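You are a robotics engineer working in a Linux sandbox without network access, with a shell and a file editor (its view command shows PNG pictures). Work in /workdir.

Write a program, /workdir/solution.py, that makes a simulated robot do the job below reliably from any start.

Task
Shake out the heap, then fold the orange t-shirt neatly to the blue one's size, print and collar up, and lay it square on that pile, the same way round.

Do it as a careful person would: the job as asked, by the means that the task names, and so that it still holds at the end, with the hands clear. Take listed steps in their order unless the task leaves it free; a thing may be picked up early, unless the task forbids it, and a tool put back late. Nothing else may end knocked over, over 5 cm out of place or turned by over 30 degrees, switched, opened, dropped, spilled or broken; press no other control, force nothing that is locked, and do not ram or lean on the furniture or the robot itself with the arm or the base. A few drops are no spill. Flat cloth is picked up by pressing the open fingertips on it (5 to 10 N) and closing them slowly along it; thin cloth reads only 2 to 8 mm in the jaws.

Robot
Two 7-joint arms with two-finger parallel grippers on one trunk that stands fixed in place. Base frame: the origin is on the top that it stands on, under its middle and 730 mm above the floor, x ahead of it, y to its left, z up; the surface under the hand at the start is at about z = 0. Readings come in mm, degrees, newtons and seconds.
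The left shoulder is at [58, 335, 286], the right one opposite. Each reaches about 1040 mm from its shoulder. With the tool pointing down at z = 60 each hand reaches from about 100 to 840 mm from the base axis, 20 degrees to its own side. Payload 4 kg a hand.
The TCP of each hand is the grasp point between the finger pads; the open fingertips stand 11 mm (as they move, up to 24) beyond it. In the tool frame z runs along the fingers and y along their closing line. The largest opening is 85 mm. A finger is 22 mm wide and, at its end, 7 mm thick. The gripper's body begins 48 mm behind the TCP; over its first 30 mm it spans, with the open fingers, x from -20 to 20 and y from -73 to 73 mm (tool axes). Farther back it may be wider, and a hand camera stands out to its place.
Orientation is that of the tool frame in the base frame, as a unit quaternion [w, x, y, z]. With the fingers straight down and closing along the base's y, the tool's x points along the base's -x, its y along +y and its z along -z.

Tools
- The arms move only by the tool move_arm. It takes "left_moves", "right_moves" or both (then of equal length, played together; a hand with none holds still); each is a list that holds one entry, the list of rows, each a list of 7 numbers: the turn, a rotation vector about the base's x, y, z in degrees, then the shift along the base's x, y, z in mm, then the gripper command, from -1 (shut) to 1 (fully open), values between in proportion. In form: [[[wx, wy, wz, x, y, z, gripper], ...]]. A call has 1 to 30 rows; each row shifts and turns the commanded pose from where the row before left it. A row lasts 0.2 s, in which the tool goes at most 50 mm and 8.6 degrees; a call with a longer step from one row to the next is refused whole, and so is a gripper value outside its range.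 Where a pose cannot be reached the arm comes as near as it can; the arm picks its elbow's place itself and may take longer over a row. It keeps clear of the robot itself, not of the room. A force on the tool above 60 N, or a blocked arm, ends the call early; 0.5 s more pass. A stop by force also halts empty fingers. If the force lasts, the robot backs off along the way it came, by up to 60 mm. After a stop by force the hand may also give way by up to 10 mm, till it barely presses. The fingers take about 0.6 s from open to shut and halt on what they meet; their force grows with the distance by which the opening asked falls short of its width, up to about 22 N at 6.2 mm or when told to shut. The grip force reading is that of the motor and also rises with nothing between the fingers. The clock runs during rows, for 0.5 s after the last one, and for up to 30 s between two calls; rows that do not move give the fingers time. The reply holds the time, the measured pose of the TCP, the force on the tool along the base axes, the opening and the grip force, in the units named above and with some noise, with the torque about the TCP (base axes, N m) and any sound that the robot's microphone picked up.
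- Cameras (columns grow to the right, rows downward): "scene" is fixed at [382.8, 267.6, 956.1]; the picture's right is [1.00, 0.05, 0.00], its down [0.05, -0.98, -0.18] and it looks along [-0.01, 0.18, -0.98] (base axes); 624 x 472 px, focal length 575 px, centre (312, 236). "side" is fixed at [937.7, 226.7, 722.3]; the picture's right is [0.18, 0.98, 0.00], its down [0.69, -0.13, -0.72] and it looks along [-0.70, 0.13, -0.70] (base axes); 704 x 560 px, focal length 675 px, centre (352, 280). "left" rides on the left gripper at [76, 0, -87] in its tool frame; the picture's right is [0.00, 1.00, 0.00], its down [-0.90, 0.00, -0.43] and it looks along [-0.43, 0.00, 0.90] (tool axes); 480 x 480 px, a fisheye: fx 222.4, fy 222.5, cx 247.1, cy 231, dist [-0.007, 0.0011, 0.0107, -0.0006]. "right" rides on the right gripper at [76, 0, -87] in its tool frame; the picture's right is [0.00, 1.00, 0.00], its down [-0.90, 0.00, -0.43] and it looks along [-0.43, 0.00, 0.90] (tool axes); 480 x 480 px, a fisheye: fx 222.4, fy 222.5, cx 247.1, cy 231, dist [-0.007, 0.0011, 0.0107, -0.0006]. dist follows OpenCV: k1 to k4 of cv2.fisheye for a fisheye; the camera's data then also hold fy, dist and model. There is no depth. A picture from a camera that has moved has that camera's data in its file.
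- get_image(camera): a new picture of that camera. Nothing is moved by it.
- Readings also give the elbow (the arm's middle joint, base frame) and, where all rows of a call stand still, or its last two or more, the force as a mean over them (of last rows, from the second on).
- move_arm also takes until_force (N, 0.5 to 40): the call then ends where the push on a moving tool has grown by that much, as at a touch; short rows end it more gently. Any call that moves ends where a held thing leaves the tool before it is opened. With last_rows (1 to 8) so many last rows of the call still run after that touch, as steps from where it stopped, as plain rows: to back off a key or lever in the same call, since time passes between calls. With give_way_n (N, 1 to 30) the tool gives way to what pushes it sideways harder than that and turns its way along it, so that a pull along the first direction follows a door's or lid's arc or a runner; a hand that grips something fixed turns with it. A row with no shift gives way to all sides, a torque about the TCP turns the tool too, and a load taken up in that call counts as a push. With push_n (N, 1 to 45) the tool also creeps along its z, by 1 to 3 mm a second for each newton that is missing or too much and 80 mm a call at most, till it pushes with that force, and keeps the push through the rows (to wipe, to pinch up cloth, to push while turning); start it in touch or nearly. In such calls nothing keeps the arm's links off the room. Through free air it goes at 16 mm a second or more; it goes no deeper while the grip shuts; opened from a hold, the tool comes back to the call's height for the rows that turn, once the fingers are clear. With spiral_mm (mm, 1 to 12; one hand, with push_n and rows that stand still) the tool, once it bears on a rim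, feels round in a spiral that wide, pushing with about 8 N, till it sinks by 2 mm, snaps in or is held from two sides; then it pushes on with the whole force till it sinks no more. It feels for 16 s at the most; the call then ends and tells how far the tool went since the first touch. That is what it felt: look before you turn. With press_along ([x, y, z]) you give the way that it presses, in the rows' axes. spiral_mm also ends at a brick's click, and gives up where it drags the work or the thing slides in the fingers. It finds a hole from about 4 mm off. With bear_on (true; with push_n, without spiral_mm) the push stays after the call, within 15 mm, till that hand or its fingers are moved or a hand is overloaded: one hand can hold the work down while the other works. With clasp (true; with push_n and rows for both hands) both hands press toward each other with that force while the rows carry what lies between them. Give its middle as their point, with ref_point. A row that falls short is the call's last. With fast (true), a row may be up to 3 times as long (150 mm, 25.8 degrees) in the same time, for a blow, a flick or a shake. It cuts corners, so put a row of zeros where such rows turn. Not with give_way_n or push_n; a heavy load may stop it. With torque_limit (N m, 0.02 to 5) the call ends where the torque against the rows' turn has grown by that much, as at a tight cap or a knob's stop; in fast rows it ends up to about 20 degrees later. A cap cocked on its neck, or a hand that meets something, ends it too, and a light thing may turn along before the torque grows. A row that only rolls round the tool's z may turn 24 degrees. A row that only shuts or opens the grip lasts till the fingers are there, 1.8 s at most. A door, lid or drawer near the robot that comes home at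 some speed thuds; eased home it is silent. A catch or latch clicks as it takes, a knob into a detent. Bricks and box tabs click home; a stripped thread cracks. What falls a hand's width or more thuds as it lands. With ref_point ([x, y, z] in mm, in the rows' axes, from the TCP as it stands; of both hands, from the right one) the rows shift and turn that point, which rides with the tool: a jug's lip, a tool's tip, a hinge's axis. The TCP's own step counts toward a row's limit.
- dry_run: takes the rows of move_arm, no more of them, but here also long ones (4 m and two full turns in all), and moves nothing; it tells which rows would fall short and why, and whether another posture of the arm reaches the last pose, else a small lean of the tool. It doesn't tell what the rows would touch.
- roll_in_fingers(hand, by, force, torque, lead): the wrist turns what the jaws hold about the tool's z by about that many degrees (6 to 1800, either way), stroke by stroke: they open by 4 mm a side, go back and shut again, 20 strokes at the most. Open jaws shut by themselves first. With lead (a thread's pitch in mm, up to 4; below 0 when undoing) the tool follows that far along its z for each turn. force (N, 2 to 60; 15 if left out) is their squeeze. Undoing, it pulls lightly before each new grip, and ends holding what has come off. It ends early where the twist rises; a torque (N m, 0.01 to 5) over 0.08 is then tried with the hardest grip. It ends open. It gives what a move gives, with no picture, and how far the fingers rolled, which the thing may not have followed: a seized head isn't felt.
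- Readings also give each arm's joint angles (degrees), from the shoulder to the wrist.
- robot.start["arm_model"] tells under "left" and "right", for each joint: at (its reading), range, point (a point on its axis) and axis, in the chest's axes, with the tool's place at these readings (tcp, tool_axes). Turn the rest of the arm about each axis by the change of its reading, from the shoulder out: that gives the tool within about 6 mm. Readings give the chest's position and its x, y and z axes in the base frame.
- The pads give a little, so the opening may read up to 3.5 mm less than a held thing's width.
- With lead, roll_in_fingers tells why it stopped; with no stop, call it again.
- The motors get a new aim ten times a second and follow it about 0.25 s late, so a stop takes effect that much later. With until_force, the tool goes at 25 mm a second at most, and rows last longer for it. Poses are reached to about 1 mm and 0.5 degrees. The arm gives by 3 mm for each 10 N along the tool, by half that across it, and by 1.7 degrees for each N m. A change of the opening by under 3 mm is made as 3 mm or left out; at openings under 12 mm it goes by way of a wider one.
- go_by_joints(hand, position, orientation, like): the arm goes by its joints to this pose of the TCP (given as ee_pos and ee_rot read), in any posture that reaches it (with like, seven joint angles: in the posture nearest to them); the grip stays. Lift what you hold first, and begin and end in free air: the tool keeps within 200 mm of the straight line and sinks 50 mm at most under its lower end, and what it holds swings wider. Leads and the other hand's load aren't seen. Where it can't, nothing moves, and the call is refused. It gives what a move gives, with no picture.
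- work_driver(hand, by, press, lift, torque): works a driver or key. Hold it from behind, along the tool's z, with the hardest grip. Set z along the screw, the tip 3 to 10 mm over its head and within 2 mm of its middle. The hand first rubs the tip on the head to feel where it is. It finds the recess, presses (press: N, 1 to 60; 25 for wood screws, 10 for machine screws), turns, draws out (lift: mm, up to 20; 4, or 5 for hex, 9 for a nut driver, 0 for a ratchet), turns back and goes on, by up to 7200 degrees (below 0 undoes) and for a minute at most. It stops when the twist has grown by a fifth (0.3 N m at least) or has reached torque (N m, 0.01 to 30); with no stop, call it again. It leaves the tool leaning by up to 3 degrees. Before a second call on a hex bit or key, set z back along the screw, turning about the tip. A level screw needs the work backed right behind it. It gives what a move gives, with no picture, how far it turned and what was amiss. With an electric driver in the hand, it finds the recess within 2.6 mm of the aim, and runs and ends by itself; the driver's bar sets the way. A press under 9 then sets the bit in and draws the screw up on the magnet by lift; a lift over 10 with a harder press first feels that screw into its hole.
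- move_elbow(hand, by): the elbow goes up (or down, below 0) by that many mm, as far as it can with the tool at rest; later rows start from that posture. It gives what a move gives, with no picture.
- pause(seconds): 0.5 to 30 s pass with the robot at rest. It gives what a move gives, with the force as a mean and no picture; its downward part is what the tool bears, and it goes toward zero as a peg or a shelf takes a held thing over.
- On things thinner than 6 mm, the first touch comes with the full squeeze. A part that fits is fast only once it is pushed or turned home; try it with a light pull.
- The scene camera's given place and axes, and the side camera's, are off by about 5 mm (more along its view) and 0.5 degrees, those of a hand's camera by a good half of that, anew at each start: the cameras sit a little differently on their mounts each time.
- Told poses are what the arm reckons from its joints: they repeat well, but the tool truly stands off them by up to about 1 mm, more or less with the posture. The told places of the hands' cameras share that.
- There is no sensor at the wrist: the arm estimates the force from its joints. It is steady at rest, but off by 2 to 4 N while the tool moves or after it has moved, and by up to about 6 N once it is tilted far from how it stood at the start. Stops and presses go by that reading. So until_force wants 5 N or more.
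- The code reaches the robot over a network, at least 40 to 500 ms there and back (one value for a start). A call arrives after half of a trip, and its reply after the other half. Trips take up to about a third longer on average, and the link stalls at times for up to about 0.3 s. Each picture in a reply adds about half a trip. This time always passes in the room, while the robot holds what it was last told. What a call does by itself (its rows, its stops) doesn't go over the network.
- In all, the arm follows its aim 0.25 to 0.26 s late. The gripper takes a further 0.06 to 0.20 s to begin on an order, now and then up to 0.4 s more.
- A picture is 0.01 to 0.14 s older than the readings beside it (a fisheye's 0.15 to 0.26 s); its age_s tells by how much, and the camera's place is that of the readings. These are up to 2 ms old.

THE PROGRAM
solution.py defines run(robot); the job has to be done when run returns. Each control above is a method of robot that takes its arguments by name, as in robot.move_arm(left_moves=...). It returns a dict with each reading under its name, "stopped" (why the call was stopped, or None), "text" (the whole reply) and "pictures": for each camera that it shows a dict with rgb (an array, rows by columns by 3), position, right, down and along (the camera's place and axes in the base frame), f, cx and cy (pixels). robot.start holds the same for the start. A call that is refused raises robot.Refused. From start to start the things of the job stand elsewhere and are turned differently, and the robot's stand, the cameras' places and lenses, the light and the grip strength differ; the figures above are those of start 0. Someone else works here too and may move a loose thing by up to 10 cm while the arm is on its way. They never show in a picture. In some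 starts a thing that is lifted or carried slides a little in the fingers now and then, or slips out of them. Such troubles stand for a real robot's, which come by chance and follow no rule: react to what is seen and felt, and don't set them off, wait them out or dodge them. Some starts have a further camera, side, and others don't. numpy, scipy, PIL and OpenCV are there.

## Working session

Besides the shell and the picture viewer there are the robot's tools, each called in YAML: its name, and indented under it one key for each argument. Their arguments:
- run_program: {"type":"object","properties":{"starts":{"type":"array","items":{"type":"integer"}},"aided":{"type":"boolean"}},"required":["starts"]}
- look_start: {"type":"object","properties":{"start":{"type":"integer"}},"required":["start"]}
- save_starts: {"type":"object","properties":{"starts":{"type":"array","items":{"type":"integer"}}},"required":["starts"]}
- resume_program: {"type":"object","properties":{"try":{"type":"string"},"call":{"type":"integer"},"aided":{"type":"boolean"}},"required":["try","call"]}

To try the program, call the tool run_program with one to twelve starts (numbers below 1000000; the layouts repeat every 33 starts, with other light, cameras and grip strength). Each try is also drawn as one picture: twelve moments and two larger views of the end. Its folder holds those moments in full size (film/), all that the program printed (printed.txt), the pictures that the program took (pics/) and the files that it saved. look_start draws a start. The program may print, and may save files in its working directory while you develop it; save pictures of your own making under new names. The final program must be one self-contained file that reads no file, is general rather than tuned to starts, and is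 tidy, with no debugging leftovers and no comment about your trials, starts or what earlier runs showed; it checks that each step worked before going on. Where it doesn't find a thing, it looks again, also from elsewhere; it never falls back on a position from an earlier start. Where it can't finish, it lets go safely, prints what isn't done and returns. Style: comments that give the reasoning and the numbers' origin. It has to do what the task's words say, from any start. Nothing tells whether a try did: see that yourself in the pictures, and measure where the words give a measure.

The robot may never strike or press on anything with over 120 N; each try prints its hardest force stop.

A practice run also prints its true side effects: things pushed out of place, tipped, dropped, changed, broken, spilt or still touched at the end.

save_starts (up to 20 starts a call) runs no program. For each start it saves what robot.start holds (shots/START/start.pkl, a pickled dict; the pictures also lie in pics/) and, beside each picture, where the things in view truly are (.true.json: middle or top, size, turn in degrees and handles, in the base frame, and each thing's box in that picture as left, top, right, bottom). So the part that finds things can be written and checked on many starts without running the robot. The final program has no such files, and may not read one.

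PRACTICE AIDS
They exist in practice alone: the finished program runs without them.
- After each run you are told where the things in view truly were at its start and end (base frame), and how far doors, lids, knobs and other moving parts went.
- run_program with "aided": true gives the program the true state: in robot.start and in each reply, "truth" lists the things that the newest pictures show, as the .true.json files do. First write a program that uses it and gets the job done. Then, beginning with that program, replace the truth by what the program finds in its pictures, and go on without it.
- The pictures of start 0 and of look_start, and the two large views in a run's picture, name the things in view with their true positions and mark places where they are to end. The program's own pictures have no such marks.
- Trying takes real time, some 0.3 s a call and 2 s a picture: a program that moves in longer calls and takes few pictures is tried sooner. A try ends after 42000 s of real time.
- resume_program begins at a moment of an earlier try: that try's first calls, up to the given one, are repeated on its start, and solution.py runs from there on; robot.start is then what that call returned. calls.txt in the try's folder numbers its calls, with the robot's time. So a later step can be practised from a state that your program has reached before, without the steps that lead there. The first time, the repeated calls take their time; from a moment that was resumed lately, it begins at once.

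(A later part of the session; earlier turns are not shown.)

```bash
cd /workdir; cat src/d_scene.py; cat dev/exp.py dev/tail.py dev/variants.py
```

```text
# ---------------------------------------------------------------- knowing the table

# From this height a hand camera takes in the whole flat shirt, at 2 mm a pixel.
EYE_HEIGHT = 490.0
# The middle of what both arms reach, then places round it to look at for what is missing.
MIDDLE = np.array([380.0, 0.0])
ELSEWHERE = np.array([MIDDLE, (400, 400), (450, -350), (650, 0), (200, 0)])
CLOTH_EDGE = 4.0  # the height of the shirt's outline where it lies on the table
# The ironing board's top is 131 mm above the table's; what stands on it begins 115 mm in and is 281 high.
BOARD_TOP, IRON_INSET, IRON_TOP = 131.0, 115.0, 281.0


class Scene:
    """What the hand cameras have shown so far of the table and the pile."""

    def __init__(self, robot, arms):
        self.robot, self.arms = robot, arms
        self.votes, self.pale_votes = np.zeros((2, *MAP_XY.shape[:2]), int)
        self.table = self.blue = np.zeros(MAP_XY.shape[:2], bool)
        self.edge = self.things = self.lane = self.air = self.pile = None
        self.pile_sizes = []

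    def photograph(self, hands):
        bodies = [np.c_[self.arms.body(hand), BALL_RADII + 10] for hand in (0, 1)]
        views = []
        for hand in hands:
            picture = self.robot.get_image(camera=HANDS[hand])["pictures"][HANDS[hand]]
            views.append(View(picture, np.vstack([bodies[1 - hand], bodies[hand][:2], FIXED_BALLS])))
        self.add_to_maps(views)
        return views

    def add_to_maps(self, views):
        bare = False
        for view in views:
            wood, seen = view.shows("wood", 0)
            self.votes += 2 * wood.astype(int) - (seen & ~view.shows("orange", 0)[0])
            bare = bare | opened(wood, 16)  # the blurred edges of the print have the wood's colour too
            pale, seen = view.shows("pale", BOARD_TOP)
            self.pale_votes += 3 * pale.astype(int) - seen
        # The table top is convex, so the hull of its wood also spans what lies on it.
        wood = main_patch(opened(self.votes > 0, 24), length(MAP_XY - MIDDLE) < 400)
        if wood.any():
            self.table = filled(hull(outline(wood)))
        blue = agreed(views, "blue", PILE_TOP - 6, self.table)  # its round edge is widest under the top
        self.blue = opened(self.table & (blue | self.blue & ~bare), 40)
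        self.pile = find_folded(views, "blue", PILE_TOP - 6, filled(hull(outline(blue)))) if blue.any() else None
        if self.pile:
            self.pile_sizes.append(self.pile.size + 12)  # the last 6 mm of that edge are too dark to show their colour
            self.pile.size = np.median(self.pile_sizes, 0)
        self.map_obstacles()

    def map_obstacles(self):
        """The ironing board stands right at that edge of the table beyond which it is pale."""
        board = np.full(MAP_XY.shape[:2], 999.0)
        if self.table.any():
            corners = cv2.approxPolyDP(hull(outline(self.table)).astype(np.float32), 8, True)[:, 0]
            for a, b in zip(corners, np.roll(corners, -1, 0)):
                out = right_of(unit(b - a))
                beyond = filled(np.array([a + 30 * out, b + 30 * out, b + 130 * out, a + 130 * out]))
                if length(b - a) > 300 and self.pale_votes[beyond].sum() > 0:
                    board = np.minimum(board, (a - MAP_XY) @ out)
        # The margins are the maps' error; under the blue shirt the green one sticks out by up to 10 mm.
        self.arms.obstacles = [(board - 6, BOARD_TOP + 10), (board + IRON_INSET - 20, IRON_TOP + 10),
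                               (-depth_inside(self.blue) - 8, PILE_TOP - 6)]
        columns = np.min([length(MAP_XY - ball[XY]) - ball[3] for ball in FIXED_BALLS if ball[Z] < 50], 0)
        self.air = np.minimum(board, columns + 20)
        # Cloth may lap over the table's edge or the pile a little, but never over the robot's columns.
        self.edge, self.things = depth_inside(self.table), np.minimum(3 * (columns - 10), -depth_inside(self.blue))
        # Sliding cloth pushes what it meets, but is stiff enough to stand out over the edge.
        self.lane = np.minimum(self.edge + 60, self.things)

    def look(self, target, hands=(0, 1)):
        """Photograph a place from as nearly above it as the arms allow."""
        offsets = np.vstack([[0, 0], *(radius * toward(np.arange(0, 360, 30)) for radius in (150, 280))])
        lean = -unit(offsets) * np.degrees(np.arctan(length(offsets) / EYE_HEIGHT))[:, None]
        stands, slants = [q[None] for q in self.arms.aim], [np.zeros(1)] * 2
        for hand in hands:
            q = pose(target + offsets, EYE_HEIGHT, azimuth(hand, target + offsets), lean, JAWS)
            q[:, XYZ] += orientation(q).apply([-76, 0, 87 + TIP])  # from the camera to the fingertips
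            stands[hand], slants[hand] = q, (length(offsets) / 280) ** 2
        plan, _ = self.arms.easiest(both(0, stands[0][:, None, None], stands[1][None, :, None]), np.add.outer(*slants))
        self.arms.follow(self.arms.approach(plan), TRAVEL, fast=True)
        for hand in hands:
            if not self.arms.reading["stopped"]:
                self.arms.settle(hand, plan[hand, -1])
        return self.photograph(hands)

    def survey(self):
        """Map the table round the robot; returns roughly where the orange shirt lies."""
        views = self.photograph((0, 1))
        views += self.look(MIDDLE)
        masks = [agreed([view], "orange", CLOTH_EDGE, self.table) for view in views]
        mask = max(masks, key=area)
        return MAP_XY[mask].mean(0) if mask.any() else MIDDLE

    def find_orange(self, near, z):
        """Views that show the whole orange shirt, and its patch."""
        for target in [near, *ELSEWHERE]:
            for _ in range(2):
                views = self.look(target)
                mask = agreed(views, "orange", z, self.table)
                if area(mask) < 80 ** 2:
                    break
                if seen_whole(views, z, mask):
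                    return views, mask
                target = MAP_XY[mask].mean(0)
        raise Stuck("the orange t-shirt is nowhere to be seen on the table")

    def find_cloth(self, near):
        return Cloth(*self.find_orange(near, CLOTH_EDGE), CLOTH_EDGE)

    def find_pile(self):
        for target in [MIDDLE, *ELSEWHERE]:
            self.look(0.8 * MAP_XY[self.blue].mean(0) + 0.2 * target if self.blue.any() else target)
            if self.pile:
                return self.pile
        raise Stuck("the folded blue t-shirt is nowhere to be seen")

    def crowding(self, points, margin=20):
        """A cost for points [..., point, xy] that come close to the table's edge or to a thing on it."""
        lack = np.maximum(margin - lookup(self.edge, points), np.maximum(margin, -10) - lookup(self.things, points))
        return excess(lack, 0, 8).max(-1)

    def room_along(self, shape, routes):
        """The least room round a shape that slides along routes [route, step, (x, y, bearing)]."""
        shares = np.linspace(0, 1, 13)[:, None, None, None]
        stands = (routes[:, :-1] + shares * np.diff(routes, axis=1))[..., None, :]
        return lookup(self.lane, placed(shape, stands[..., XY], toward(stands[..., 2]))).min((0, 2, 3))

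    def least_room(self, shape, start):
        """The room that a sliding shape has to keep, unless it has less to begin with."""
        return min(22, lookup(self.lane, placed(shape, start[XY], toward(start[2]))).min() - 5)

    def routes(self, shape, start, goals, costs):
        """Free routes on which a shape slides from start to one of the goals, each (x, y, bearing), and their costs.

        A route may also end at its corner, since one hand can't always go the whole way.
        """
        least = self.least_room(shape, start)
        best = np.argsort(costs + 1e6 * (self.room_along(shape, track(goals, goals)) <= least))[:12]
        goals, costs = np.tile(goals[best], (2, 1)), np.tile(costs[best], 2)
        goals[:, 2] = start[2] + (goals[:, 2] - start[2]) % 360 - np.repeat((0, 360), len(best))
        detours = np.vstack([[0, 0], *(radius * toward(np.arange(0, 360, 45)) for radius in (60, 130, 220))])
        corners = np.array([start + (goals - start) * (along, along, turned) + [*detour, 0]
                            for detour, along, turned in itertools.product(detours, (0, 0.5), (0, 0.5, 1))])
        routes = track(start, corners, goals).reshape(-1, 3, 3)
        legs = length(np.diff(routes, axis=1) / (100, 100, 30))
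        room = self.room_along(shape, routes)
        costs = np.tile(costs, len(corners)) + legs.sum(1) + excess(50 - room, 0, 10)
        free = np.flatnonzero(room > least)
        if not len(free):
            raise NoRoom("there is no free way to slide the shirt")
        best = free[costs[free].argsort()[:300]]
        return np.concatenate([routes[best], routes[best][:, [0, 1, 1]]]), np.r_[costs[best], costs[best] + 8 + legs[best, 1]]

    def snagging(self, left, right):
        """A cost for cloth that hangs between points [..., step, xy] and comes near the board or a column."""
        points = left[..., None, :] + (right - left)[..., None, :] * np.linspace(0, 1, 9)[:, None]
        return excess(25 - lookup(self.air, points), 0, 12).max((-1, -2))

    def sites(self, shape, count, margin=20):
        """The roomiest places for a shape near the arms' middle, as origins and axes."""
        grid = MIDDLE + np.array(list(itertools.product(range(-240, 241, 15), range(-360, 361, 15))))
        found = []
        for axis in toward(np.arange(0, 360, 15)):
            origins = grid - placed(np.mean(shape, 0), 0, axis)
            cost = self.crowding(placed(shape, origins[:, None], axis), margin) + (length(grid - MIDDLE) / 200) ** 2
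            for _ in range(count):
                best = cost.argmin()
                found.append([*origins[best], *axis, cost[best]])
                cost[length(grid - grid[best]) < 40] = np.inf
        found = np.array(found)
        found = found[found[:, 4] <= max(found[:, 4].min() + 30, np.sort(found[:, 4])[len(found) // 4])]
        return found[:, :2], found[:, 2:4]

    def good_sites(self, shape, margin, cost_at, origins, axes):
        """Origins and axes for a shape round those where cost_at(origins, axes) is least, and how crowded they are.

        Room is scarce, so the best of a coarse set of sites are shifted and turned a little, again and again.
        """
        nudges = np.array([(0, 0, 0), *np.eye(3), *-np.eye(3), *itertools.product((-0.7, 0.7), repeat=3)])
        for step in (36, 20, 10, None):
            crowding = self.crowding(placed(shape, origins[:, None], axes[:, None]), margin)
            if step is None:
                return origins, axes, crowding
            cost, best = cost_at(origins, axes) + crowding, []
            for _ in range(6):  # the best, but not all alike
                best.append(cost.argmin())
                cost[length(origins - origins[best[-1]]) + 3 * angle_between(axes, axes[best[-1]]) < 2 * step] = np.inf
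            origins = (origins[best, None] + step * nudges[:, XY]).reshape(-1, 2)
            axes = toward((bearing(axes[best, None]) + step / 4 * nudges[:, 2]).ravel())

    def best_site(self, shape, margin, plans_at):
        """The best plan that lays out a shape, and its axis; plans_at gives plans [choice, site] and extra costs."""
        def brushing(origins, axes):
            """Cloth never trails quite as planned, and what brushes along the pile turns the top shirt."""
            return excess(45 - lookup(self.things, placed(shape, origins[:, None], axes[:, None])).clip(0), 0, 22).max(-1)

        def cost_at(origins, axes):
            plans, extra = plans_at(origins, axes)
            cost = self.arms.rated(plans)[1]
            return (cost + extra + 100 * excess(cost, MOST_STRAIN - 2, 1)).min(0) + brushing(origins, axes)

        origins, axes, crowding = self.good_sites(shape, margin, cost_at, *self.sites(shape, 8, margin))
        plans, extra = plans_at(origins, axes)
        plan, (_, site) = self.arms.easiest(plans, extra + crowding + brushing(origins, axes))
        return plan, axes[site]




# ======================= experiments (development only) =======================
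FORCE=0;NEXT=[]
_cs=Job.check_stack
def check_stack(self):
    global FORCE
    try: r=_cs(self)
    finally:
        if NEXT: v=NEXT.pop(0);globals().update(v);say('NEXT',v)
    say('CHECK passed')
    if FORCE:
        FORCE-=1;raise Setback('forced')
    return r
Job.check_stack=check_stack


# ======================= development only =======================
import os, sys, time, pickle, traceback
class Halt(BaseException): pass
def say(*a):
    with open('log.txt','a') as f: print(*a,file=f)
def ints(x): return str(np.rint(np.asarray(x,float)).astype(int).tolist()).replace(' ','')
class Spy:
    def __init__(s,r,cap):
        s.r=r;s.Refused=r.Refused;s.t0=time.time();s.cap=cap;s.n=0;s.T=s.B=None;s.t=0
        s.start=r.start if 'left_ee_pos' in r.start else r.pause(seconds=0.5)
    def note(s,tag,r):
        s.n+=1
        for t in r.get('truth') or []:
            if 'orange' in t['name']:s.T=t
            if 'blue t' in t['name']:s.B=t
        if 'time' not in r:return r
        s.t=r['time'];st=[f.name for f in traceback.extract_stack() if f.name not in('note','follow','must_follow','move_arm','w')]
        say(s.n,'.'.join(st[-2:]),tag,'t',r['time'],'real %.0f'%(time.time()-s.t0),*['| %s z%.1f F%s w%s'%(ints(r[h+'_ee_pos'][:2]),r[h+'_ee_pos'][2],ints(r[h+'_ft_force']),r[h+'_opening']) for h in HANDS],(r['stopped'] or '')[:110])
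        say('    #q',*[ints(r[h+'_joint angles']) for h in HANDS])
        for l in r['text'].split('\n'):
            if l and not l.startswith(('time','left_','right_','chest','left joints','right joints','stopped')): say('    !',l[:220])
        if s.B and 'push' in ''.join(st): say('    #B',ints(s.B['centre']),s.B['yaw'])
        if s.T: say('    #T',ints(s.T['own_corners']),ints(s.T['neck']),{k:v for k,v in s.T.items() if k not in('own_corners','neck','name','box','corners','centre')})
        if time.time()-s.t0>s.cap: raise Halt()
        return r
    def move_arm(s,**k): return s.note('[%d]'%len(k['left_moves'][0]),s.r.move_arm(**k))
    def pause(s,**k): return s.note('',s.r.pause(**k))
    def get_image(s,**k): return s.note('',s.r.get_image(**k))
    def go_by_joints(s,**k):
        try: return s.note(k['hand']+ints(k['like']),s.r.go_by_joints(**k))
        except s.Refused as e: say('    ! refused',str(e)[:200]);raise
def hook(owner,name,after=None,before=None):
    f=getattr(owner,name)
    def w(*a,**k):
        if before: before(*a,**k)
        r=f(*a,**k)
        if after: after(r,*a,**k)
        return r
    setattr(owner,name,w)
def why(a,plans,k):
    P=a.rated(plans[k][None],True)[0][0];P=np.concatenate([a.aim[:,None],P],1);n=P.shape[1];t=np.arange(0,n-.99,1/3)
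    Q=np.stack([[np.interp(t,range(n),P[h,:,j]) for j in range(7)] for h in(0,1)]).transpose(0,2,1);B=[];o={}
    for h in(0,1):
        q=within_reach(h,Q[h]);ax,w,e=posture(h,q);b=balls(h,ax,w,e,q[:,6]);B.append(b);sp=length(w-SHOULDERS[h]);be=angle_between(w-e,ax[...,2]);hi=np.cross(ax[...,2],w-e)
        ro=q[:,3]-azimuth(h,q[:,:2]);ro+=wrap(np.degrees(np.arctan2(-dot(hi,ax[...,0]),dot(hi,ax[...,1])))-ro);pi=(q[:,2]<8)*(q[:,6]>40);le=length(q[:,LEAN])
        for nm,v in dict(far=excess(sp,FARTHEST+3,5),near=excess(-sp,3-NEAREST,8),bend=excess(be,MOST_BEND+1,3),straight=excess(-be,-22,14),roll=excess(abs(ro),145,8),lean=excess(le,0,35)+excess(le*pi,20,6),uneven=excess(abs(dot(q[:,LEAN]-Q[h][:,LEAN],ax[:,XY,1]))*pi,0,1.5),
            fixed=excess(-gap(b[:,LOWER],BALL_RADII[LOWER],FIXED_BALLS[:,XYZ],FIXED_BALLS[:,3]),-40,9),own=excess(-gap(b[:,HAND],BALL_RADII[HAND],b[:,UPPER],BALL_RADII[UPPER]),-30,11),obst=excess(-clearance(b,a.obstacles),-8,2.3)).items():o['LR'[h]+nm]=v
    o['arms']=excess(-gap(B[0],BALL_RADII,B[1],BALL_RADII),-70,15)
    say('   why',*['%s %.0f@%.1f'%(k,v.max(),t[v.argmax()]-1) for k,v in o.items() if v.max()>1.5])
_run=run
def run(robot):
    G=globals();n=int(os.getcwd().split('start')[-1].split('_')[0]) if 'start' in os.getcwd() else 0
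    v=VARIANTS.get(n,{});G.update(v);say('variant',v);spy=Spy(robot,CAP);e=Arms.easiest
    def easy(a,plans,extra=0.,*more):
        who=[f.name for f in traceback.extract_stack() if f.name not in('easy','best_site','make_fold','w','slide','tow')][-1];c=a.rated(plans,True)[1] if who!='look' or MOCK else 0
        try:r=e(a,plans,extra,*more)
        except NoRoom: say('plan',who,'- NO%.0f'%np.min(c));why(a,plans,np.unravel_index(c.argmin(),c.shape)) if MOCK else 0;raise
        if who!='look' or MOCK: say('plan',who,ints(r[1]),'%.0f/%.0f'%(c[r[1]],(c+extra)[r[1]]))
        if MOCK and c[r[1]]>4: why(a,plans,r[1])
        return r
    Arms.easiest=easy;MOCK='mock' in os.getcwd()
    def shot(views,sc,*a,**k):
        pickle.dump(dict(views=[(v.camera,v.layers['clear']>0) for v in views],T=spy.T,B=spy.B,table=np.packbits(sc.table),t=spy.t),open('look_%03d.pkl'%spy.n,'wb'))
        if sc.pile and spy.B: say('pile',spy.n,ints(sc.pile.size),'off',ints(local(sc.pile.centre,np.array(spy.B['centre'][:2]),toward(spy.B['yaw']+90))),'%.1f'%wrap(bearing(sc.pile.axis)-spy.B['yaw']-90))
    hook(Scene,'photograph',shot)
    def room(j,cloth,plans,*a):
        c=j.arms.rated(plans)[1];k=np.unravel_index(c.argmin(),c.shape);say('room: strain %.0f cramped %.0f key %.0f'%(c[k],j.cramped(plans)[k],j.arms.rated(plans[...,KEY_STEPS,:])[1].min()));why(j.arms,plans,k)
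    hook(Job,'make_room',before=room)
    hook(Cloth,'__init__',lambda r,c,*a:say('cloth',spy.n,'overlap %.3f'%c.overlap,'flat',c.flat(),'up',c.print_up,ints(c.origin),ints(bearing(c.axis)),'hems',len(c.hems())))
    hook(Box,'__init__',lambda r,b,*a:sys._getframe(3).f_code.co_name!='photograph' and say('box',spy.n,ints(b.centre),ints(bearing(b.axis)),ints(b.size),'out %.0f full %.2f'%(b.sticks_out,b.fullness)))
    hook(Setback,'__init__',lambda r,s,*a:say('SETBACK',*a))
    hook(Job,'misfit',lambda r,j,b:say('RESULT misfit %.0f off'%r,ints(local(b.centre,j.pile.centre,j.pile.axis)),'turn %.0f'%wrap(bearing(b.axis)-bearing(j.pile.axis)),ints(b.size),'out %.0f full %.2f'%(b.sticks_out,b.fullness),'print %.0f'%((b.point(0,.5)-b.print_at)@b.axis)))
    hook(Job,'crowded',lambda r,j:say('crowded',r));hook(Job,'push_pile',before=lambda j,w,d:say('push',ints(bearing(w)),ints(d),ints(j.pile.centre)))
    def snap(*a,**k):
        for c in('side','scene'):
            try: spy.get_image(camera=c)
            except robot.Refused: pass
    if SNAP:
        late=lambda *a,**k:any(f.name in('stack',) for f in traceback.extract_stack()) and snap()
        hook(Job,'carry',late);hook(Job,'pinch',late);hook(Job,'release',late);hook(Job,'fold',snap)
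    try:_run(spy)
    except Halt: say('HALT')
    except Exception: say(traceback.format_exc())
    say('END t',spy.t,spy.T,spy.B)
B=dict(FOLD_Z=60);C=dict(FOLD_Z=60,FOLD_WIPES=(20,10))
VARIANTS={340:B,343:B,331:B,344:B,354:C,334:C,353:C,357:C};CAP=9000;SNAP=True
```

```bash
cd /workdir; cat src/c_arms.py
```

```text
# ---------------------------------------------------------------- a model of the arms

# From robot.start["arm_model"]; the shut fingertips stand 24 mm beyond the TCP.
SHOULDERS = np.array([[60.0, 330.0, 286.0], [60.0, -330.0, 286.0]])
UPPER_ARM, FOREARM, TIP = 421.0, 314.0, 24.3
WRIST_TO_TIP = 309.5 + TIP
# The elbow's range keeps the wrist 243 to 735 mm from the shoulder, and the wrist bends
# by 117 degrees at most; these leave a margin.
NEAREST, FARTHEST, MOST_BEND = 275.0, 712.0, 104.0
# Nearer than this to the upright through the shoulder, the wrist makes the elbow swing round.
OVERHEAD = 60.0

# A pose is 7 numbers: the place of the shut fingertips, the bearing of the tool's x
# (the camera's side), the lean of the fingers from straight down as a vector, the opening.
XY, XYZ, Z, HEADING, LEAN, WIDTH = slice(0, 2), slice(0, 3), 2, 3, slice(4, 6), 6
UPRIGHT = np.zeros(2)


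def pose(xy, z, heading, lean=UPRIGHT, width=0.0):
    xy = np.asarray(xy, float)
    parts = xy[..., 0], xy[..., 1], z, heading, lean[..., 0], lean[..., 1], width
    return np.stack(np.broadcast_arrays(*parts), -1)


def altered(q, z=None, width=None, shift=UPRIGHT):
    return pose(q[..., XY] + shift, q[..., Z] if z is None else z, q[..., HEADING], q[..., LEAN],
                q[..., WIDTH] if width is None else width)


def track(*poses):
    """One hand's poses in a row; leading axes number alternatives."""
    return np.stack(np.broadcast_arrays(*poses), -2)


HOVER, TOUCH, SHUT, CARRY = 0, 1, 2, 3  # the steps that a pinching hand's track begins with

# Open jaws stand this wide: enough to gather a grip of cloth, and slim beside the other hand.
JAWS = 45.0
# An idle hand waits ahead of its own shoulder and outward, higher than the hands start.
PARKED = np.array([pose((400, 490), 360, 25, width=JAWS), pose((400, -490), 360, -25, width=JAWS)])


def orientation(q):
    flat = q.reshape(-1, 7)
    lean = Rotation.from_rotvec(np.c_[right_of(flat[:, LEAN]), np.zeros(len(flat))], degrees=True)
    return lean * Rotation.from_euler("xz", np.c_[np.full(len(flat), 180), flat[:, HEADING]], degrees=True)


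def finger_axis(q):
    tilt = np.radians(length(q[..., LEAN]))[..., None]
    return np.concatenate([unit(q[..., LEAN]) * np.sin(tilt), -np.cos(tilt)], -1)


def azimuth(hand, xy):
    return bearing(xy - SHOULDERS[hand, XY])


def angle_between(a, b):
    return np.degrees(np.arccos(dot(unit(a), unit(b)).clip(-1, 1)))


def raised_elbow(hand, wrist):
    line = wrist - SHOULDERS[hand]
    span = length(line).clip(150, UPPER_ARM + FOREARM - 1)[..., None]
    line = unit(line)
    along = (span ** 2 + UPPER_ARM ** 2 - FOREARM ** 2) / (2 * span)
    up = unit([0, 0, 1] - line * line[..., 2:])
    return SHOULDERS[hand] + along * line + np.sqrt(UPPER_ARM ** 2 - along ** 2) * up


def within_reach(hand, q, line=None):
    """The pose with the fingers leant, along a line if given, just so far that elbow and wrist stay in range."""
    q = q.copy()
    outward = unit(q[..., XY] - SHOULDERS[hand, XY])
    line = outward if line is None else line * np.sign(dot(line, outward))[..., None]
    for _ in range(8):
        fingers = finger_axis(q)
        wrist = q[..., XYZ] - WRIST_TO_TIP * fingers
        span = length(wrist - SHOULDERS[hand])
        bend = angle_between(wrist - raised_elbow(hand, wrist), fingers)
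        ahead = dot(wrist[..., XY] - SHOULDERS[hand, XY], outward)
        easing = np.minimum(0.6 * (bend - MOST_BEND), np.degrees((ahead - OVERHEAD) / WRIST_TO_TIP)).clip(0)
        more = np.degrees((span - span.clip(NEAREST, FARTHEST)) / WRIST_TO_TIP) + easing
        q[..., LEAN] += line * more.clip(-12, 12)[..., None]
    return q


def posture(hand, q):
    """Tool axes, wrist and elbow of an arm that holds its elbow up."""
    axes = orientation(q).as_matrix().reshape(q.shape[:-1] + (3, 3))
    wrist = q[..., XYZ] - WRIST_TO_TIP * axes[..., 2]
    return axes, wrist, raised_elbow(hand, wrist)


# An arm as a chain of balls: four on the upper arm, two on the forearm, then those of the hand as
# (x, y and z from the wrist, share of the opening added to y, radius): its body, two cameras, two fingers.
HAND_BALLS = np.array([(0, 0, 0, 0, 58), (0, 0, 80, 0, 48), (0, 0, 160, 0, 48), (0, 0, 220, 0, 42),
                       (76, 0, 222, 0, 28), (-50, 0, 150, 0, 35)]
                      + [(0, side * y, z, side * share, radius) for side in (1, -1)
                         for y, z, share, radius in ((42, 238, 0.06, 25), (15, 281, 0.5, 19), (1, 322, 0.5, 12))])
BALL_RADII = np.r_[55, 55, 55, 65, 50, 50, HAND_BALLS[:, 4]]
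UPPER, LOWER, HAND = slice(0, 3), slice(3, None), slice(7, None)
# The two arms' columns and the camera post between them.
FIXED_BALLS = np.array([[x, y, z, 50] for x, y, _ in SHOULDERS for z in range(30, 300, 64)]
                       + [[0, 0, 30, 48]] + [[0, 0, z, 28] for z in range(90, 900, 60)], float)


def shortening(width):
    """The fingers swing on links of 57 mm, so open ones end higher than shut ones."""
    return 57 - np.sqrt(57 ** 2 - (width / 2 - 5.5) ** 2)


def balls(hand, axes, wrist, elbow, width):
    shoulder = SHOULDERS[hand]
    arm = np.stack([shoulder + (elbow - shoulder) * k for k in (0.25, 0.5, 0.75, 1)]
                   + [elbow + (wrist - elbow) * k for k in (1 / 3, 2 / 3)], -2)
    share, width = HAND_BALLS[:, 3], width[..., None]
    parts = HAND_BALLS[:, XYZ] + np.stack([0 * share * width, share * width, -2 * np.abs(share) * shortening(width)], -1)
    return np.concatenate([arm, wrist[..., None, :] + parts @ np.swapaxes(axes, -1, -2)], -2).astype(np.float32)


def gap(a, radii_a, b, radii_b):
    b = b.astype(np.float32)
    squared = dot(a, a)[..., :, None] + dot(b, b)[..., None, :] - 2 * a @ np.swapaxes(b, -1, -2)
    return (np.sqrt(np.abs(squared)) - np.add.outer(radii_a, radii_b).astype(np.float32)).min((-1, -2))


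def clearance(body, obstacles):
    """The gap between an arm's balls and things given as (map of the distance from it, its height)."""
    return np.min([np.full(body.shape[:-1], 999.0)] + [
        np.hypot(lookup(distance, body[..., XY]).clip(0), (body[..., Z] - top).clip(0)) - BALL_RADII
        for distance, top in obstacles], (0, -1))


MOST_STRAIN = 12


def strain(plans, obstacles):
    """How awkward plans [..., hand, step, pose] are: under 1 is easy, over MOST_STRAIN is not tried."""
    between = [plans[..., :-1, :] + np.diff(plans, axis=-2) * k for k in (1 / 3, 2 / 3)]
    plans = np.concatenate([plans] + between, -2)
    cost, bodies = 0, []
    for hand in (0, 1):
        asked = plans[..., hand, :, :]
        q = within_reach(hand, asked)
        axes, wrist, elbow = posture(hand, q)
        body = balls(hand, axes, wrist, elbow, q[..., WIDTH])
        span = length(wrist - SHOULDERS[hand])
        bend = angle_between(wrist - elbow, axes[..., 2])
        ahead = dot(wrist[..., XY] - SHOULDERS[hand, XY], toward(azimuth(hand, q[..., XY])))
        hinge = np.cross(axes[..., 2], wrist - elbow)
        roll = q[..., HEADING] - azimuth(hand, q[..., XY])
        roll += wrap(np.degrees(np.arctan2(-dot(hinge, axes[..., 0]), dot(hinge, axes[..., 1]))) - roll)
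        # Leant along their closing line, open fingers don't both reach the table.
        pinching = (q[..., Z] < 8) * (q[..., WIDTH] > 40)
        uneven = np.abs(dot(q[..., LEAN] - asked[..., LEAN], axes[..., XY, 1])) * pinching
        lean = length(q[..., LEAN])
        cost = (cost + excess(span, FARTHEST + 3, 5) + excess(-span, 3 - NEAREST, 8) + excess(OVERHEAD - ahead, -50, 20)
                + excess(bend, MOST_BEND + 1, 3) + excess(-bend, -22, 14)  # a straight wrist is singular
                + excess(np.abs(roll), 145, 8) + excess(np.abs(roll), 60, 300)  # joint 7 ends at 175
                + excess(lean, 0, 35) + excess(lean * pinching, 20, 6) + excess(uneven, 0, 1.5)
                + excess(-gap(body[..., LOWER, :], BALL_RADII[LOWER], FIXED_BALLS[:, XYZ], FIXED_BALLS[:, 3]), -40, 7.5)
                + excess(-gap(body[..., HAND, :], BALL_RADII[HAND], body[..., UPPER, :], BALL_RADII[UPPER]), -30, 11)
                + excess(-clearance(body, obstacles), -8, 2.3))
        bodies.append(body)
    cost = cost + excess(-gap(bodies[0], BALL_RADII, bodies[1], BALL_RADII), -70, 15)
    return 0.85 * cost.max(-1) + 0.15 * cost.mean(-1)


def both(hand, own, other):
    """Plans from the track of one hand and that of the other."""
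    pair = np.broadcast_arrays(own, other)
    return np.stack(pair[::-1] if hand else pair, -3)


def either_way(first, second):
    """Plans with each hand on either track."""
    return np.stack([both(0, first, second), both(1, first, second)])


def alone(own):
    """Plans with either hand on the track and the other one parked."""
    return np.stack([both(hand, own, PARKED[1 - hand]) for hand in (0, 1)])


def pinching_hands(plans):
    """Which hands of plans [..., hand, step, pose] begin by coming down on the cloth."""
    return plans[..., HOVER, Z] - plans[..., :SHUT, Z].min(-1) > 50


def wrist_choices(plans):
    """Four versions of each plan, and which of them are distinct.

    The jaws work the same half a turn on, so a pinching hand has a choice of its two mildest rolls.
    Where it has to lean, it does so about its closing line, so that both fingers touch down.
    """
    plans, free = plans.copy(), pinching_hands(plans)
    flips = np.zeros((2,) + plans.shape)
    for hand in (0, 1):
        own = plans[..., hand, :, :][free[..., hand]]
        if len(own):
            touch = own[:, TOUCH]
            lean = within_reach(hand, touch, toward(touch[:, HEADING]))[:, LEAN] - touch[:, LEAN]
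            lean = unit(lean) * length(lean).clip(0, 45)[:, None]
            own[:, :CARRY, LEAN] += lean[:, None]
            own[:, :CARRY, Z] += corner_drop(lean)[:, None]
            roll = own[..., HEADING] - azimuth(hand, own[..., XY])
            middle = (roll.max(-1) + roll.min(-1))[:, None] / 2
            own[..., HEADING] += wrap(middle, 180) - middle
            plans[..., hand, :, :][free[..., hand]] = own
            flips[hand][..., hand, :, HEADING][free[..., hand]] = -np.copysign(180, wrap(middle, 180))
    return (np.stack([plans, plans + flips[0], plans + flips[1], plans + flips[0] + flips[1]]),
            np.stack([np.ones_like(free[..., 0]), free[..., 0], free[..., 1], free.all(-1)]))


def corner_drop(lean):
    """How much lower than its middle a leant fingertip's corner is; the tip's flat is 14 mm wide."""
    return 7 * np.radians(length(lean))


# ---------------------------------------------------------------- moving

TRAVEL = 85  # mm a row for empty hands in free air


class Arms:
    """Turns poses into rows and keeps track of what was last commanded."""

    def __init__(self, robot):
        self.robot = robot
        self.reading = robot.start
        self.obstacles = []
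        self.aim = np.array([self.measured(hand) for hand in (0, 1)])

    def read(self, hand, name):
        return np.array(self.reading[f"{HANDS[hand]}_{name}"], float)

    def joint_sense(self, hand):
        """The arms are mirrored: joints 1 and 7 of the left one count clockwise."""
        return 1 if hand else -1

    def measured(self, hand):
        turn = Rotation.from_quat(np.roll(self.read(hand, "ee_rot"), -1))
        axis = turn.apply([0, 0, 1])
        tip = self.read(hand, "ee_pos") + TIP * axis
        lean = unit(axis[XY]) * angle_between(axis, np.array([0, 0, -1.0]))
        upright = Rotation.from_rotvec([*right_of(-lean), 0], degrees=True) * turn
        about = azimuth(hand, tip[XY]) + self.joint_sense(hand) * self.read(hand, "joint angles")[6]
        heading = about + wrap(bearing(upright.apply([1, 0, 0])) - about)
        return pose(tip[XY], tip[Z], heading, lean, min(self.read(hand, "opening"), 85.0))

    def body(self, hand):
        q = self.measured(hand)
        return balls(hand, *posture(hand, q)[:2], self.read(hand, "elbow"), q[WIDTH])

    def approaches(self, goals):
        """Ways from here to goals [..., hand, pose]: straight, and with empty hands swinging apart to turn."""
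        here = np.broadcast_to(self.aim, goals.shape)
        halfway = (here + goals) / 2
        apart = pose((goals[..., XY] + PARKED[:, XY]) / 2, PARKED[:, Z], goals[..., HEADING], goals[..., LEAN], goals[..., WIDTH])
        return np.stack([track(here, via, goals) for via in (halfway, np.where(here[..., [WIDTH]] > 0, apart, halfway))])

    def rated(self, plans, from_here=False):
        """Plans [..., hand, step, pose] with the best rolls of the wrists, and their strain."""
        def rate(some):
            cost = strain(some, self.obstacles)
            fair = cost < 4 * MOST_STRAIN
            if from_here and fair.any():
                cost[fair] = np.maximum(cost[fair], strain(self.approaches(some[fair, :, 0]), self.obstacles).min(0))
            return cost

        choices, distinct = wrist_choices(plans)
        tried = choices[distinct]
        cost = np.full(distinct.shape, np.inf)
        cost[distinct] = np.concatenate([rate(tried[k:k + 100]) for k in range(0, len(tried), 100)])
        return np.take_along_axis(choices, cost.argmin(0)[None, ..., None, None, None], 0)[0], cost.min(0)

    def approach(self, plan):
        """The plan with the easier way to its first step put before it."""
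        ways = self.approaches(plan[:, 0])
        return np.concatenate([ways[(strain(ways, self.obstacles) + (0, 1)).argmin()][:, 1:2], plan], 1)

    def easiest(self, plans, extra=0.0, limit=MOST_STRAIN):
        """The safe plan with the least strain plus extra cost, and its index."""
        plans, cost = self.rated(plans, from_here=True)
        # A posture that is awkward already must not keep the arms from leaving it.
        limit = max(limit, strain(track(self.aim), self.obstacles) + 4)
        if cost.min() > limit:
            raise NoRoom("the arms have no room for the next step")
        best = np.unravel_index(np.where(cost > limit, np.inf, cost + extra).argmin(), cost.shape)
        return plans[best], best

    def holds(self, hand):
        """Empty jaws shut to 0.0 mm; a single layer of the shirt reads over 1 mm."""
        return self.aim[hand, WIDTH] == 0 and self.read(hand, "opening") > 0.6

    def steps(self, start, goal, stride, turn):
        """Poses [step, hand] from start to goal, at most a stride and a turn apart."""
        def at(shares):
            line = start + (goal - start) * shares[:, None, None]
            return np.stack([within_reach(hand, line[:, hand]) for hand in (0, 1)], 1)

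        shares = np.linspace(0, 1, 61)
        change = np.diff(at(shares), axis=0)
        swing = np.hypot(change[..., HEADING], length(change[..., LEAN]))
        effort = np.r_[0, np.cumsum(np.maximum(length(change[..., XYZ]) / stride, swing / turn).max(1) + 1e-9)]
        count = max(1, int(np.ceil(effort[-1] - 1e-3)))
        return at(np.interp(np.linspace(0, effort[-1], count + 1)[1:], effort, shares))

    def follow(self, plan, stride=48, fast=False, **options):
        """Move through plan [hand, step, pose]; stride is in mm a row, one value or one a step."""
        poses = [self.aim]
        goals = np.swapaxes(plan, 0, 1)
        for start, goal, pace in zip([self.aim, *goals], goals, np.broadcast_to(stride, len(goals))):
            poses.extend(self.steps(start, goal, pace, 13 if fast else 7.8))
        for hand, way in enumerate(np.swapaxes(poses, 0, 1)):
            gaps = clearance(balls(hand, *posture(hand, way), way[:, WIDTH]), self.obstacles)
            if gaps.min() < min(gaps[0], 0) - 3:
                raise NoRoom("something stands in the hands' way")
        rows, ends = [], []
        for before, after in zip(poses, poses[1:]):
            turn = (orientation(after) * orientation(before).inv()).as_rotvec(degrees=True)
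            shift = (after - before)[:, XYZ] - TIP * (finger_axis(after) - finger_axis(before))
            size = max(length(turn).max() / 8.5, length(shift).max() / 49.5) / (3 if fast else 1)
            parts = int(size) + 1
            grip = 5 * np.rint(after[:, WIDTH] / 5) / 42.5 - 1  # the jaws don't follow steps under 3 mm
            rows += [np.c_[turn / parts, shift / parts, grip]] * parts
            ends += [before + (after - before) * (k + 1) / parts for k in range(parts)]
        for first in range(0, len(rows), 30):
            part = np.array(rows[first:first + 30])
            try:
                self.reading = self.robot.move_arm(left_moves=[part[:, 0].tolist()], right_moves=[part[:, 1].tolist()],
                                                   fast=fast, **options)
            except self.robot.Refused as refusal:
                raise NoRoom(f"the robot refused a move ({refusal})") from refusal
            self.aim = ends[first + len(part) - 1].copy()
            # A pressed hand gives 3 mm for 10 N, so 20 mm off means that the rows weren't played.
            missed = max(length(self.measured(hand)[XYZ] - self.aim[hand, XYZ]) for hand in (0, 1)) > 20
            if self.reading["stopped"] or missed or "out of reach" in self.reading["text"]:
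                for hand in (0, 1):
                    self.aim[hand, :WIDTH] = self.measured(hand)[:WIDTH]
                if self.reading["stopped"] or missed or first + 30 < len(rows):
                    return False
        return True

    def must_follow(self, plan, stride=48, fast=False, **options):
        if not self.follow(plan, stride, fast, **options):
            raise Setback(f"a move ended early ({self.reading['stopped'] or 'out of reach'})")

    def twisted(self, hand):
        """How far the joints along the upper arm and the forearm have wound up."""
        joints = np.abs(self.read(hand, "joint angles"))
        return max(joints[2], joints[4] - 30)

    def settle(self, hand, q):
        """Rolling the wrist makes the elbow drift sideways; take up a pose the way strain() expects it."""
        q = within_reach(hand, q)
        axes, wrist, elbow = posture(hand, q)
        if max(length(self.read(hand, "elbow") - elbow), length((self.aim[hand] - q)[XYZ]), self.twisted(hand)) < 45:
            return
        ahead = azimuth(hand, wrist[XY])
        upper, sense = elbow - SHOULDERS[hand], self.joint_sense(hand)
        like = [sense * ahead, np.degrees(np.arctan2(upper[XY] @ toward(ahead), upper[Z])), 0,
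                angle_between(upper, wrist - elbow), 0, angle_between(wrist - elbow, axes[:, 2]),
                sense * (q[HEADING] - ahead)]
        try:
            self.reading = self.robot.go_by_joints(
                hand=HANDS[hand], position=(q[XYZ] - TIP * axes[:, 2]).tolist(),
                orientation=np.roll(orientation(q).as_quat()[0], 1).tolist(), like=[float(a) for a in like])
        except self.robot.Refused:
            return
        self.aim[hand, :WIDTH] = self.measured(hand)[:WIDTH]
```

```bash
cd /workdir; cat src/a_geometry.py src/b_vision.py
```

```text
"""Shake out a t-shirt, fold it to the size of the folded ones and lay it on their pile.

The shirt is only ever gripped while it lies on the table, and each step is
chosen from what the two hand cameras see there:

  heap             lift it by a tip, shake it and trail it out: its far end is a corner
  two far corners  stretch it between the hands, shake it, lay it down: the hem lies open
  hem              take both its corners and lay the shirt flat, print down
  flat shirt       fold both sides in, then the collar end over the hem, which turns the print up
  packet           take it by its open end, with both hands, and lay it on the pile

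Where a check fails, the hands let go and the job goes on from what is then seen.

Lengths are in mm, angles in degrees and forces in N, all in the base frame.
"""
import contextlib
import itertools

import cv2
import numpy as np
from scipy import ndimage
from scipy.spatial import cKDTree
from scipy.spatial.transform import Rotation
from scipy.stats import siegelslopes

HANDS = ("left", "right")


class Setback(Exception):
    """A step did not work; the hands let go and the job goes on from what is seen."""


class NoRoom(Setback):
    """The arms have no safe way to make a step; nothing has moved."""


class Stuck(Exception):
    """The job cannot be finished."""


# ---------------------------------------------------------------- plane geometry

def length(v):
    return np.linalg.norm(v, axis=-1)


def unit(v):
    return v / (length(v)[..., None] + 1e-9)


def dot(a, b):
    return np.sum(a * b, axis=-1)


def bearing(v):
    return np.degrees(np.arctan2(v[..., 1], v[..., 0]))


def toward(angle):
    return np.stack([np.cos(np.radians(angle)), np.sin(np.radians(angle))], -1)


def right_of(v):
    return np.stack([v[..., 1], -v[..., 0]], -1)


def wrap(angle, period=360):
    return (angle + period / 2) % period - period / 2


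def placed(points, origin, axis):
    """Points given as (across, along) in a frame at origin whose 'along' is axis."""
    points = np.asarray(points, float)
    return origin + points[..., :1] * right_of(axis) + points[..., 1:] * axis


def local(points, origin, axis):
    """The inverse of placed()."""
    return np.stack([dot(points - origin, right_of(axis)), dot(points - origin, axis)], -1)


def resampled(polygon, step):
    """Evenly spaced points along a closed polygon."""
    ring = np.vstack([polygon, polygon[:1]]).astype(float)
    way = np.r_[0, np.cumsum(length(np.diff(ring, axis=0)))]
    at = np.arange(0, way[-1], step)
    return np.column_stack([np.interp(at, way, ring[:, k]) for k in (0, 1)])


def covering(polygon, step=50):
    """Points on and in a polygon."""
    polygon = np.asarray(polygon, np.float32)
    grid = itertools.product(*(np.arange(low, high, step, dtype=float) for low, high in zip(polygon.min(0), polygon.max(0))))
    return np.vstack([polygon, resampled(polygon, step), *(p for p in grid if cv2.pointPolygonTest(polygon, p, False) > 0)])


def excess(value, limit, scale):
    """A cost that is zero up to the limit and 1 at one scale beyond it."""
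    return (np.maximum(value - limit, 0) / scale) ** 2


# ---------------------------------------------------------------- maps of the table

# Maps cover what the arms reach, in cells of about one hand camera pixel.
CELL = 2.0
MAP_CORNER = np.array([-200.0, -950.0])
MAP_XY = MAP_CORNER + CELL * np.stack(np.meshgrid(np.arange(620), np.arange(950)), -1)


def lookup(grid, points):
    cells = np.rint((points - MAP_CORNER) / CELL).astype(int)
    return grid[cells[..., 1].clip(0, grid.shape[0] - 1), cells[..., 0].clip(0, grid.shape[1] - 1)]


def filled(polygon):
    mask = np.zeros(MAP_XY.shape[:2], np.uint8)
    cv2.fillPoly(mask, [np.rint((polygon - MAP_CORNER) / CELL).astype(np.int32)], 1)
    return mask > 0


def depth_inside(mask):
    """Distance from the mask's border, negative outside it."""
    inner, outer = (cv2.distanceTransform(m.astype(np.uint8), cv2.DIST_L2, 5) for m in (mask, ~mask))
    return CELL * np.clip(np.where(mask, inner - 0.5, 0.5 - outer), -1000, 1000)


def disc(diameter):
    cells = int(diameter / CELL) | 1
    return cv2.getStructuringElement(cv2.MORPH_ELLIPSE, (cells, cells))


def opened(mask, diameter):
    return cv2.morphologyEx(mask.astype(np.uint8), cv2.MORPH_OPEN, disc(diameter)) > 0


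def closed(mask, diameter):
    return cv2.morphologyEx(mask.astype(np.uint8), cv2.MORPH_CLOSE, disc(diameter)) > 0


def area(mask):
    return mask.sum() * CELL ** 2


def main_patch(mask, within):
    """The connected patch that covers most of 'within', with its holes filled."""
    labels, _ = ndimage.label(mask)
    counts = np.bincount(labels[within & mask], minlength=1)
    if not counts.any():
        return np.zeros_like(mask)
    return ndimage.binary_fill_holes(labels == counts.argmax())


def outline(mask):
    rings, _ = cv2.findContours(mask.astype(np.uint8), cv2.RETR_EXTERNAL, cv2.CHAIN_APPROX_NONE)
    return MAP_CORNER + CELL * max(rings, key=cv2.contourArea)[:, 0]


def hull(points):
    return cv2.convexHull(points.astype(np.float32))[:, 0].astype(float)


# ---------------------------------------------------------------- seeing

class View:
    """A hand camera's picture, sorted by colour and laid onto level planes."""

    def __init__(self, picture, obstacles=()):
        self.camera, self.pixels = picture, {}
        rgb = cv2.GaussianBlur(np.asarray(picture["rgb"], np.float32), (0, 0), 0.8) + 3
        # Colour ratios don't change with shade; taken against the wood's, nor with the light.
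        red = np.log(rgb[..., 0] / rgb[..., 1])
        warm = np.log(rgb[..., 0] / rgb[..., 2])
        rows, columns = np.indices(red.shape)
        # The lens's circle, without the part that shows the hand's own fingers.
        clear = np.hypot(columns - picture["cx"], rows - picture["cy"]) < 1.06 * picture["f"]
        clear &= rows - picture["cy"] < np.where(np.abs(columns - picture["cx"]) < 125, 15, 60)
        clear = clear.astype(np.uint8)
        for *centre, radius in obstacles:
            rim, ahead = self.project(centre + radius * unit(np.array(list(itertools.product((-1, 0, 1), repeat=3)))))
            if ahead.any():
                cv2.fillConvexPoly(clear, np.rint(hull(rim)).astype(np.int32), 0)
        woody = (clear > 0) & (red > 0.12) & (red < 0.46) & (warm - red > 0.24)
        wood_red, wood_warm = (np.median(red[woody]), np.median(warm[woody])) if woody.sum() > 2000 else (0.28, 0.75)
        red, warm = red - wood_red, warm - wood_warm
        # Against the wood the shirt is 0.35 redder, the floor 0.5 and the blue shirt 1.2 colder.
        # In blue light the ironing board's cover is over twice as bright, the floor about as bright.
        pale = np.log(rgb[..., 2] / np.median(rgb[woody if woody.any() else ~woody, 2])) - 0.5
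        self.layers = {"clear": clear - 0.5, "pale": pale, "orange": red - 0.17, "blue": -0.68 - warm,
                       "wood": np.minimum(0.11 - np.abs(red - 0.02), 0.24 - np.abs(warm))}

    def project(self, points):
        """Pixels of points in the fisheye picture, and whether they lie in its field."""
        camera = self.camera
        ray = points - np.asarray(camera["position"])
        x, y, z = (ray @ np.asarray(camera[axis]) for axis in ("right", "down", "along"))
        off_axis = np.hypot(x, y) + 1e-9
        angle = np.arctan2(off_axis, z)
        scale = angle * np.polyval([*camera["dist"][::-1], 1], np.minimum(angle, 1.3) ** 2) / off_axis
        return np.stack([camera["cx"] + camera["f"] * scale * x, camera["cy"] + camera["fy"] * scale * y], -1), angle < 1.3

    def laid(self, z, *images):
        if z not in self.pixels:
            self.pixels[z] = self.project(np.dstack([MAP_XY, np.full(MAP_XY.shape[:2], z)]))[0].astype(np.float32)
        return [cv2.remap(image.astype(np.float32), self.pixels[z], None, cv2.INTER_LINEAR, borderValue=-1)
                for image in images]

    def shows(self, colour, z):
        """Maps of where the plane at height z has that colour, and of where it is seen at all."""
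        score, clear = self.laid(z, self.layers[colour], self.layers["clear"])
        return (score > 0) & (clear > 0), clear > 0


def agreed(views, colour, z, within):
    """The patch of that colour at height z on which the views agree.

    Their borders are averaged where they differ by no more than the cameras'
    mounting error (4 mm each). A larger difference is the parallax of something
    higher, and there the innermost border is the true one.
    """
    depths = []
    for view in views:
        mask, seen = view.shows(colour, z)
        patch = closed(main_patch(closed(opened(mask, 6), 10), within), 26)
        patch = ndimage.binary_fill_holes(patch)
        depth = np.where(patch, depth_inside(patch | ~seen), depth_inside(patch))
        depths.append(np.ma.array(depth, mask=~(seen | patch)))
    depths = np.ma.stack(depths)
    return main_patch(np.minimum(depths.mean(0), depths.min(0) + 4).filled(-1) > 0, within)


def print_on(views, colour, z, patch):
    """The print is what lacks the cloth's colour well inside its outline."""
    inner = depth_inside(patch) > 14
    return max((inner & seen & ~mask for mask, seen in (view.shows(colour, z) for view in views)), key=area)


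def seen_whole(views, z, patch):
    seen = np.any([view.shows("clear", z)[1] for view in views], 0)
    return (lookup(depth_inside(seen), outline(patch)) > 5).mean() > 0.95


class Box:
    """The rectangle of a folded shirt; its axis points from the fold to the collar."""

    def __init__(self, mask, collar_way):
        self.mask, self.print_at = mask, None
        rim = outline(mask)
        sides = toward(cv2.minAreaRect(rim.astype(np.float32))[2] + np.arange(0, 360, 90))
        self.axis = sides[np.argmax(sides @ collar_way)]
        self.centre = MAP_XY[mask].mean(0)
        # The two long sides give the direction better than the rounded corners do.
        for _ in range(3):
            s, t = local(rim, self.centre, self.axis).T
            middle = np.abs(t) < 0.32 * np.ptp(t)
            (slope_a, left), (slope_b, right) = (siegelslopes(s[middle & side], t[middle & side]) for side in (s < 0, s > 0))
            fold = np.median(t[(t < 0) & (np.abs(s) < 0.4 * (right - left))])
            collar = np.percentile(t, 97)
            self.centre = placed([(left + right) / 2, (fold + collar) / 2], self.centre, self.axis)
            self.axis = unit(placed([(slope_a + slope_b) / 2, 1], 0, self.axis))
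        self.size = np.array([right - left, collar - fold]) + CELL
        self.sticks_out = (np.abs(local(rim, self.centre, self.axis)) - self.size / 2).max()
        self.fullness = area(mask) / self.size.prod()

    def point(self, across, along):
        """A point in shares of the size, from -0.5 to 0.5."""
        return placed(self.size * (across, along), self.centre, self.axis)

    def section(self, along):
        """The middle and the width of the cloth at that share of the length."""
        s, t = local(MAP_XY[self.mask], self.point(0, along), self.axis).T
        left, right = np.percentile(s[np.abs(t) < 12], (0.5, 99.5))
        return placed(((left + right) / 2, 0), self.point(0, along), self.axis), right - left + CELL

    def nearest_way(self, way):
        """Of the four directions along its sides, the one nearest to this."""
        return toward(bearing(way) + wrap(bearing(self.axis) - bearing(way), 90))

    def shape(self):
        return self.size * [(-.5, -.5), (.5, -.5), (.5, .5), (-.5, .5)]

    def corners(self):
        return placed(self.shape(), self.centre, self.axis)


# The pile is two folded shirts of 21 mm each.
PILE_TOP = 42.0


def find_folded(views, colour, z, mask):
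    """A folded shirt that shows its print, which lies in the half away from the collar."""
    if area(mask) < 150 ** 2 or not seen_whole(views, z, mask):
        return None
    marks = print_on(views, colour, z, mask)
    if not 500 < area(marks) < 12000:  # the whole print covers about 6000 mm2
        return None
    box = Box(mask, unit(MAP_XY[mask].mean(0) - MAP_XY[marks].mean(0)))
    box.print_at = MAP_XY[marks].mean(0)
    centred = abs(local(box.print_at, box.centre, box.axis)[0]) < 22
    return box if centred and 0.85 < box.fullness < 1.1 else None


# Half the outline of the shirt lying flat, as (across, along) from the middle of its hem,
# measured in the hand cameras' pictures.
HEM_CORNER, ARMPIT, CUFF_LOW, CUFF_TOP = (158, 0), (158, 250), (205, 250), (246, 330)
SHOULDER, COLLAR_END, NAPE = (155, 386), (50, 433), (0, 424)
HALF_SHIRT = np.array([HEM_CORNER, ARMPIT, CUFF_LOW, CUFF_TOP, SHOULDER, COLLAR_END], float)
SHIRT = np.vstack([HALF_SHIRT, [NAPE], HALF_SHIRT[::-1] * (-1, 1)])
SHIRT_RIM = resampled(SHIRT, 8)
ON_BODY = np.abs(SHIRT_RIM[:, 0]) <= ARMPIT[0]
SHIRT_LENGTH = COLLAR_END[1]


def matched(origin, axis, tree, weights=1.0, rounds=15):
    """Move the shirt's outline rigidly onto the nearest points of a seen outline."""
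    for reach in np.geomspace(40, 8, rounds):
        distance, nearest = tree.query(placed(SHIRT_RIM, origin, axis))
        trust = weights / (1 + (distance / reach) ** 2)
        model_mean, seen_mean = (np.average(p, 0, trust) for p in (SHIRT_RIM, tree.data[nearest]))
        model, seen = SHIRT_RIM - model_mean, tree.data[nearest] - seen_mean
        axis = unit(trust @ (model[:, 1:] * seen - model[:, :1] * right_of(seen)))
        origin = seen_mean - placed(model_mean, 0, axis)
    return origin, axis


class Cloth:
    """What is seen of the orange shirt."""

    def __init__(self, views, mask, z):
        self.mask = mask
        self.rim = resampled(outline(mask), 3)
        self.tree = cKDTree(self.rim)
        self.depth = depth_inside(mask)
        self.centre = MAP_XY[mask].mean(0)
        self.print_up = area(print_on(views, "orange", z, mask)) > 300
        middle = SHIRT_RIM.mean(0)
        fits = [matched(self.centre - placed(middle, 0, axis), axis, self.tree) for axis in toward(np.arange(0, 360, 30))]
        shapes = [filled(placed(SHIRT, *fit)) for fit in fits]
        overlaps = [(shape & mask).sum() / (shape | mask).sum() for shape in shapes]
        self.overlap = max(overlaps)
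        self.origin, self.axis = matched(*fits[np.argmax(overlaps)], self.tree, ON_BODY)

    def flat(self):
        """The body lies open. A cuff may be turned over, as long as it stays outside the side fold."""
        missing = -lookup(self.depth, placed(SHIRT_RIM[ON_BODY], self.origin, self.axis))
        across = local(self.rim, self.origin, self.axis)[:, 0]
        return (self.overlap > 0.85 and missing.max() < 22 and missing.mean() < 8
                and min(across.max(), -across.min()) > ARMPIT[0] + 20)

    def tips(self):
        """Corners of the outline, their outward directions and the share of cloth round them."""
        corners = cv2.approxPolyDP(hull(self.rim).astype(np.float32), 6, True)[:, 0].astype(float)
        cells = MAP_XY[self.mask]
        near = [cells[length(cells - corner) < 45] for corner in corners]
        outward = unit(corners - [part.mean(0) for part in near])
        bluntness = np.array([len(part) for part in near]) * CELL ** 2 / (np.pi * 45 ** 2)
        return corners, outward, bluntness

    def hems(self):
        """Straight edges of the hem's length between two square corners, as (corners, inward).

        One that is shorter by a tenth has a corner tucked under, which laying it out would not undo.
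        """
        if self.flat():
            return [(placed([HEM_CORNER, np.negative(HEM_CORNER)], self.origin, self.axis), self.axis)]
        corners, _, _ = self.tips()
        found = []
        for a, b in itertools.permutations(corners, 2):
            half, middle, inward = length(b - a) / 2, (a + b) / 2, -right_of(unit(b - a))
            if not (0.91 < half / HEM_CORNER[0] < 1.03 and lookup(self.depth, middle + 40 * inward) > 15
                    and ((self.rim - middle) @ inward).max() > ARMPIT[1]):
                continue
            edge = [(s, 0) for s in np.linspace(-half, half, 12)]
            sides = [(s, t) for s in (-half, half) for t in (15, 30, 45, 60, 75, 90)]
            error = np.sqrt(np.mean(lookup(self.depth, placed(edge + sides, middle, inward)) ** 2))
            if error < 17:
                found.append((error, np.array([a, b]), inward))
        return [hem[1:] for hem in sorted(found, key=lambda hem: hem[0])]
```

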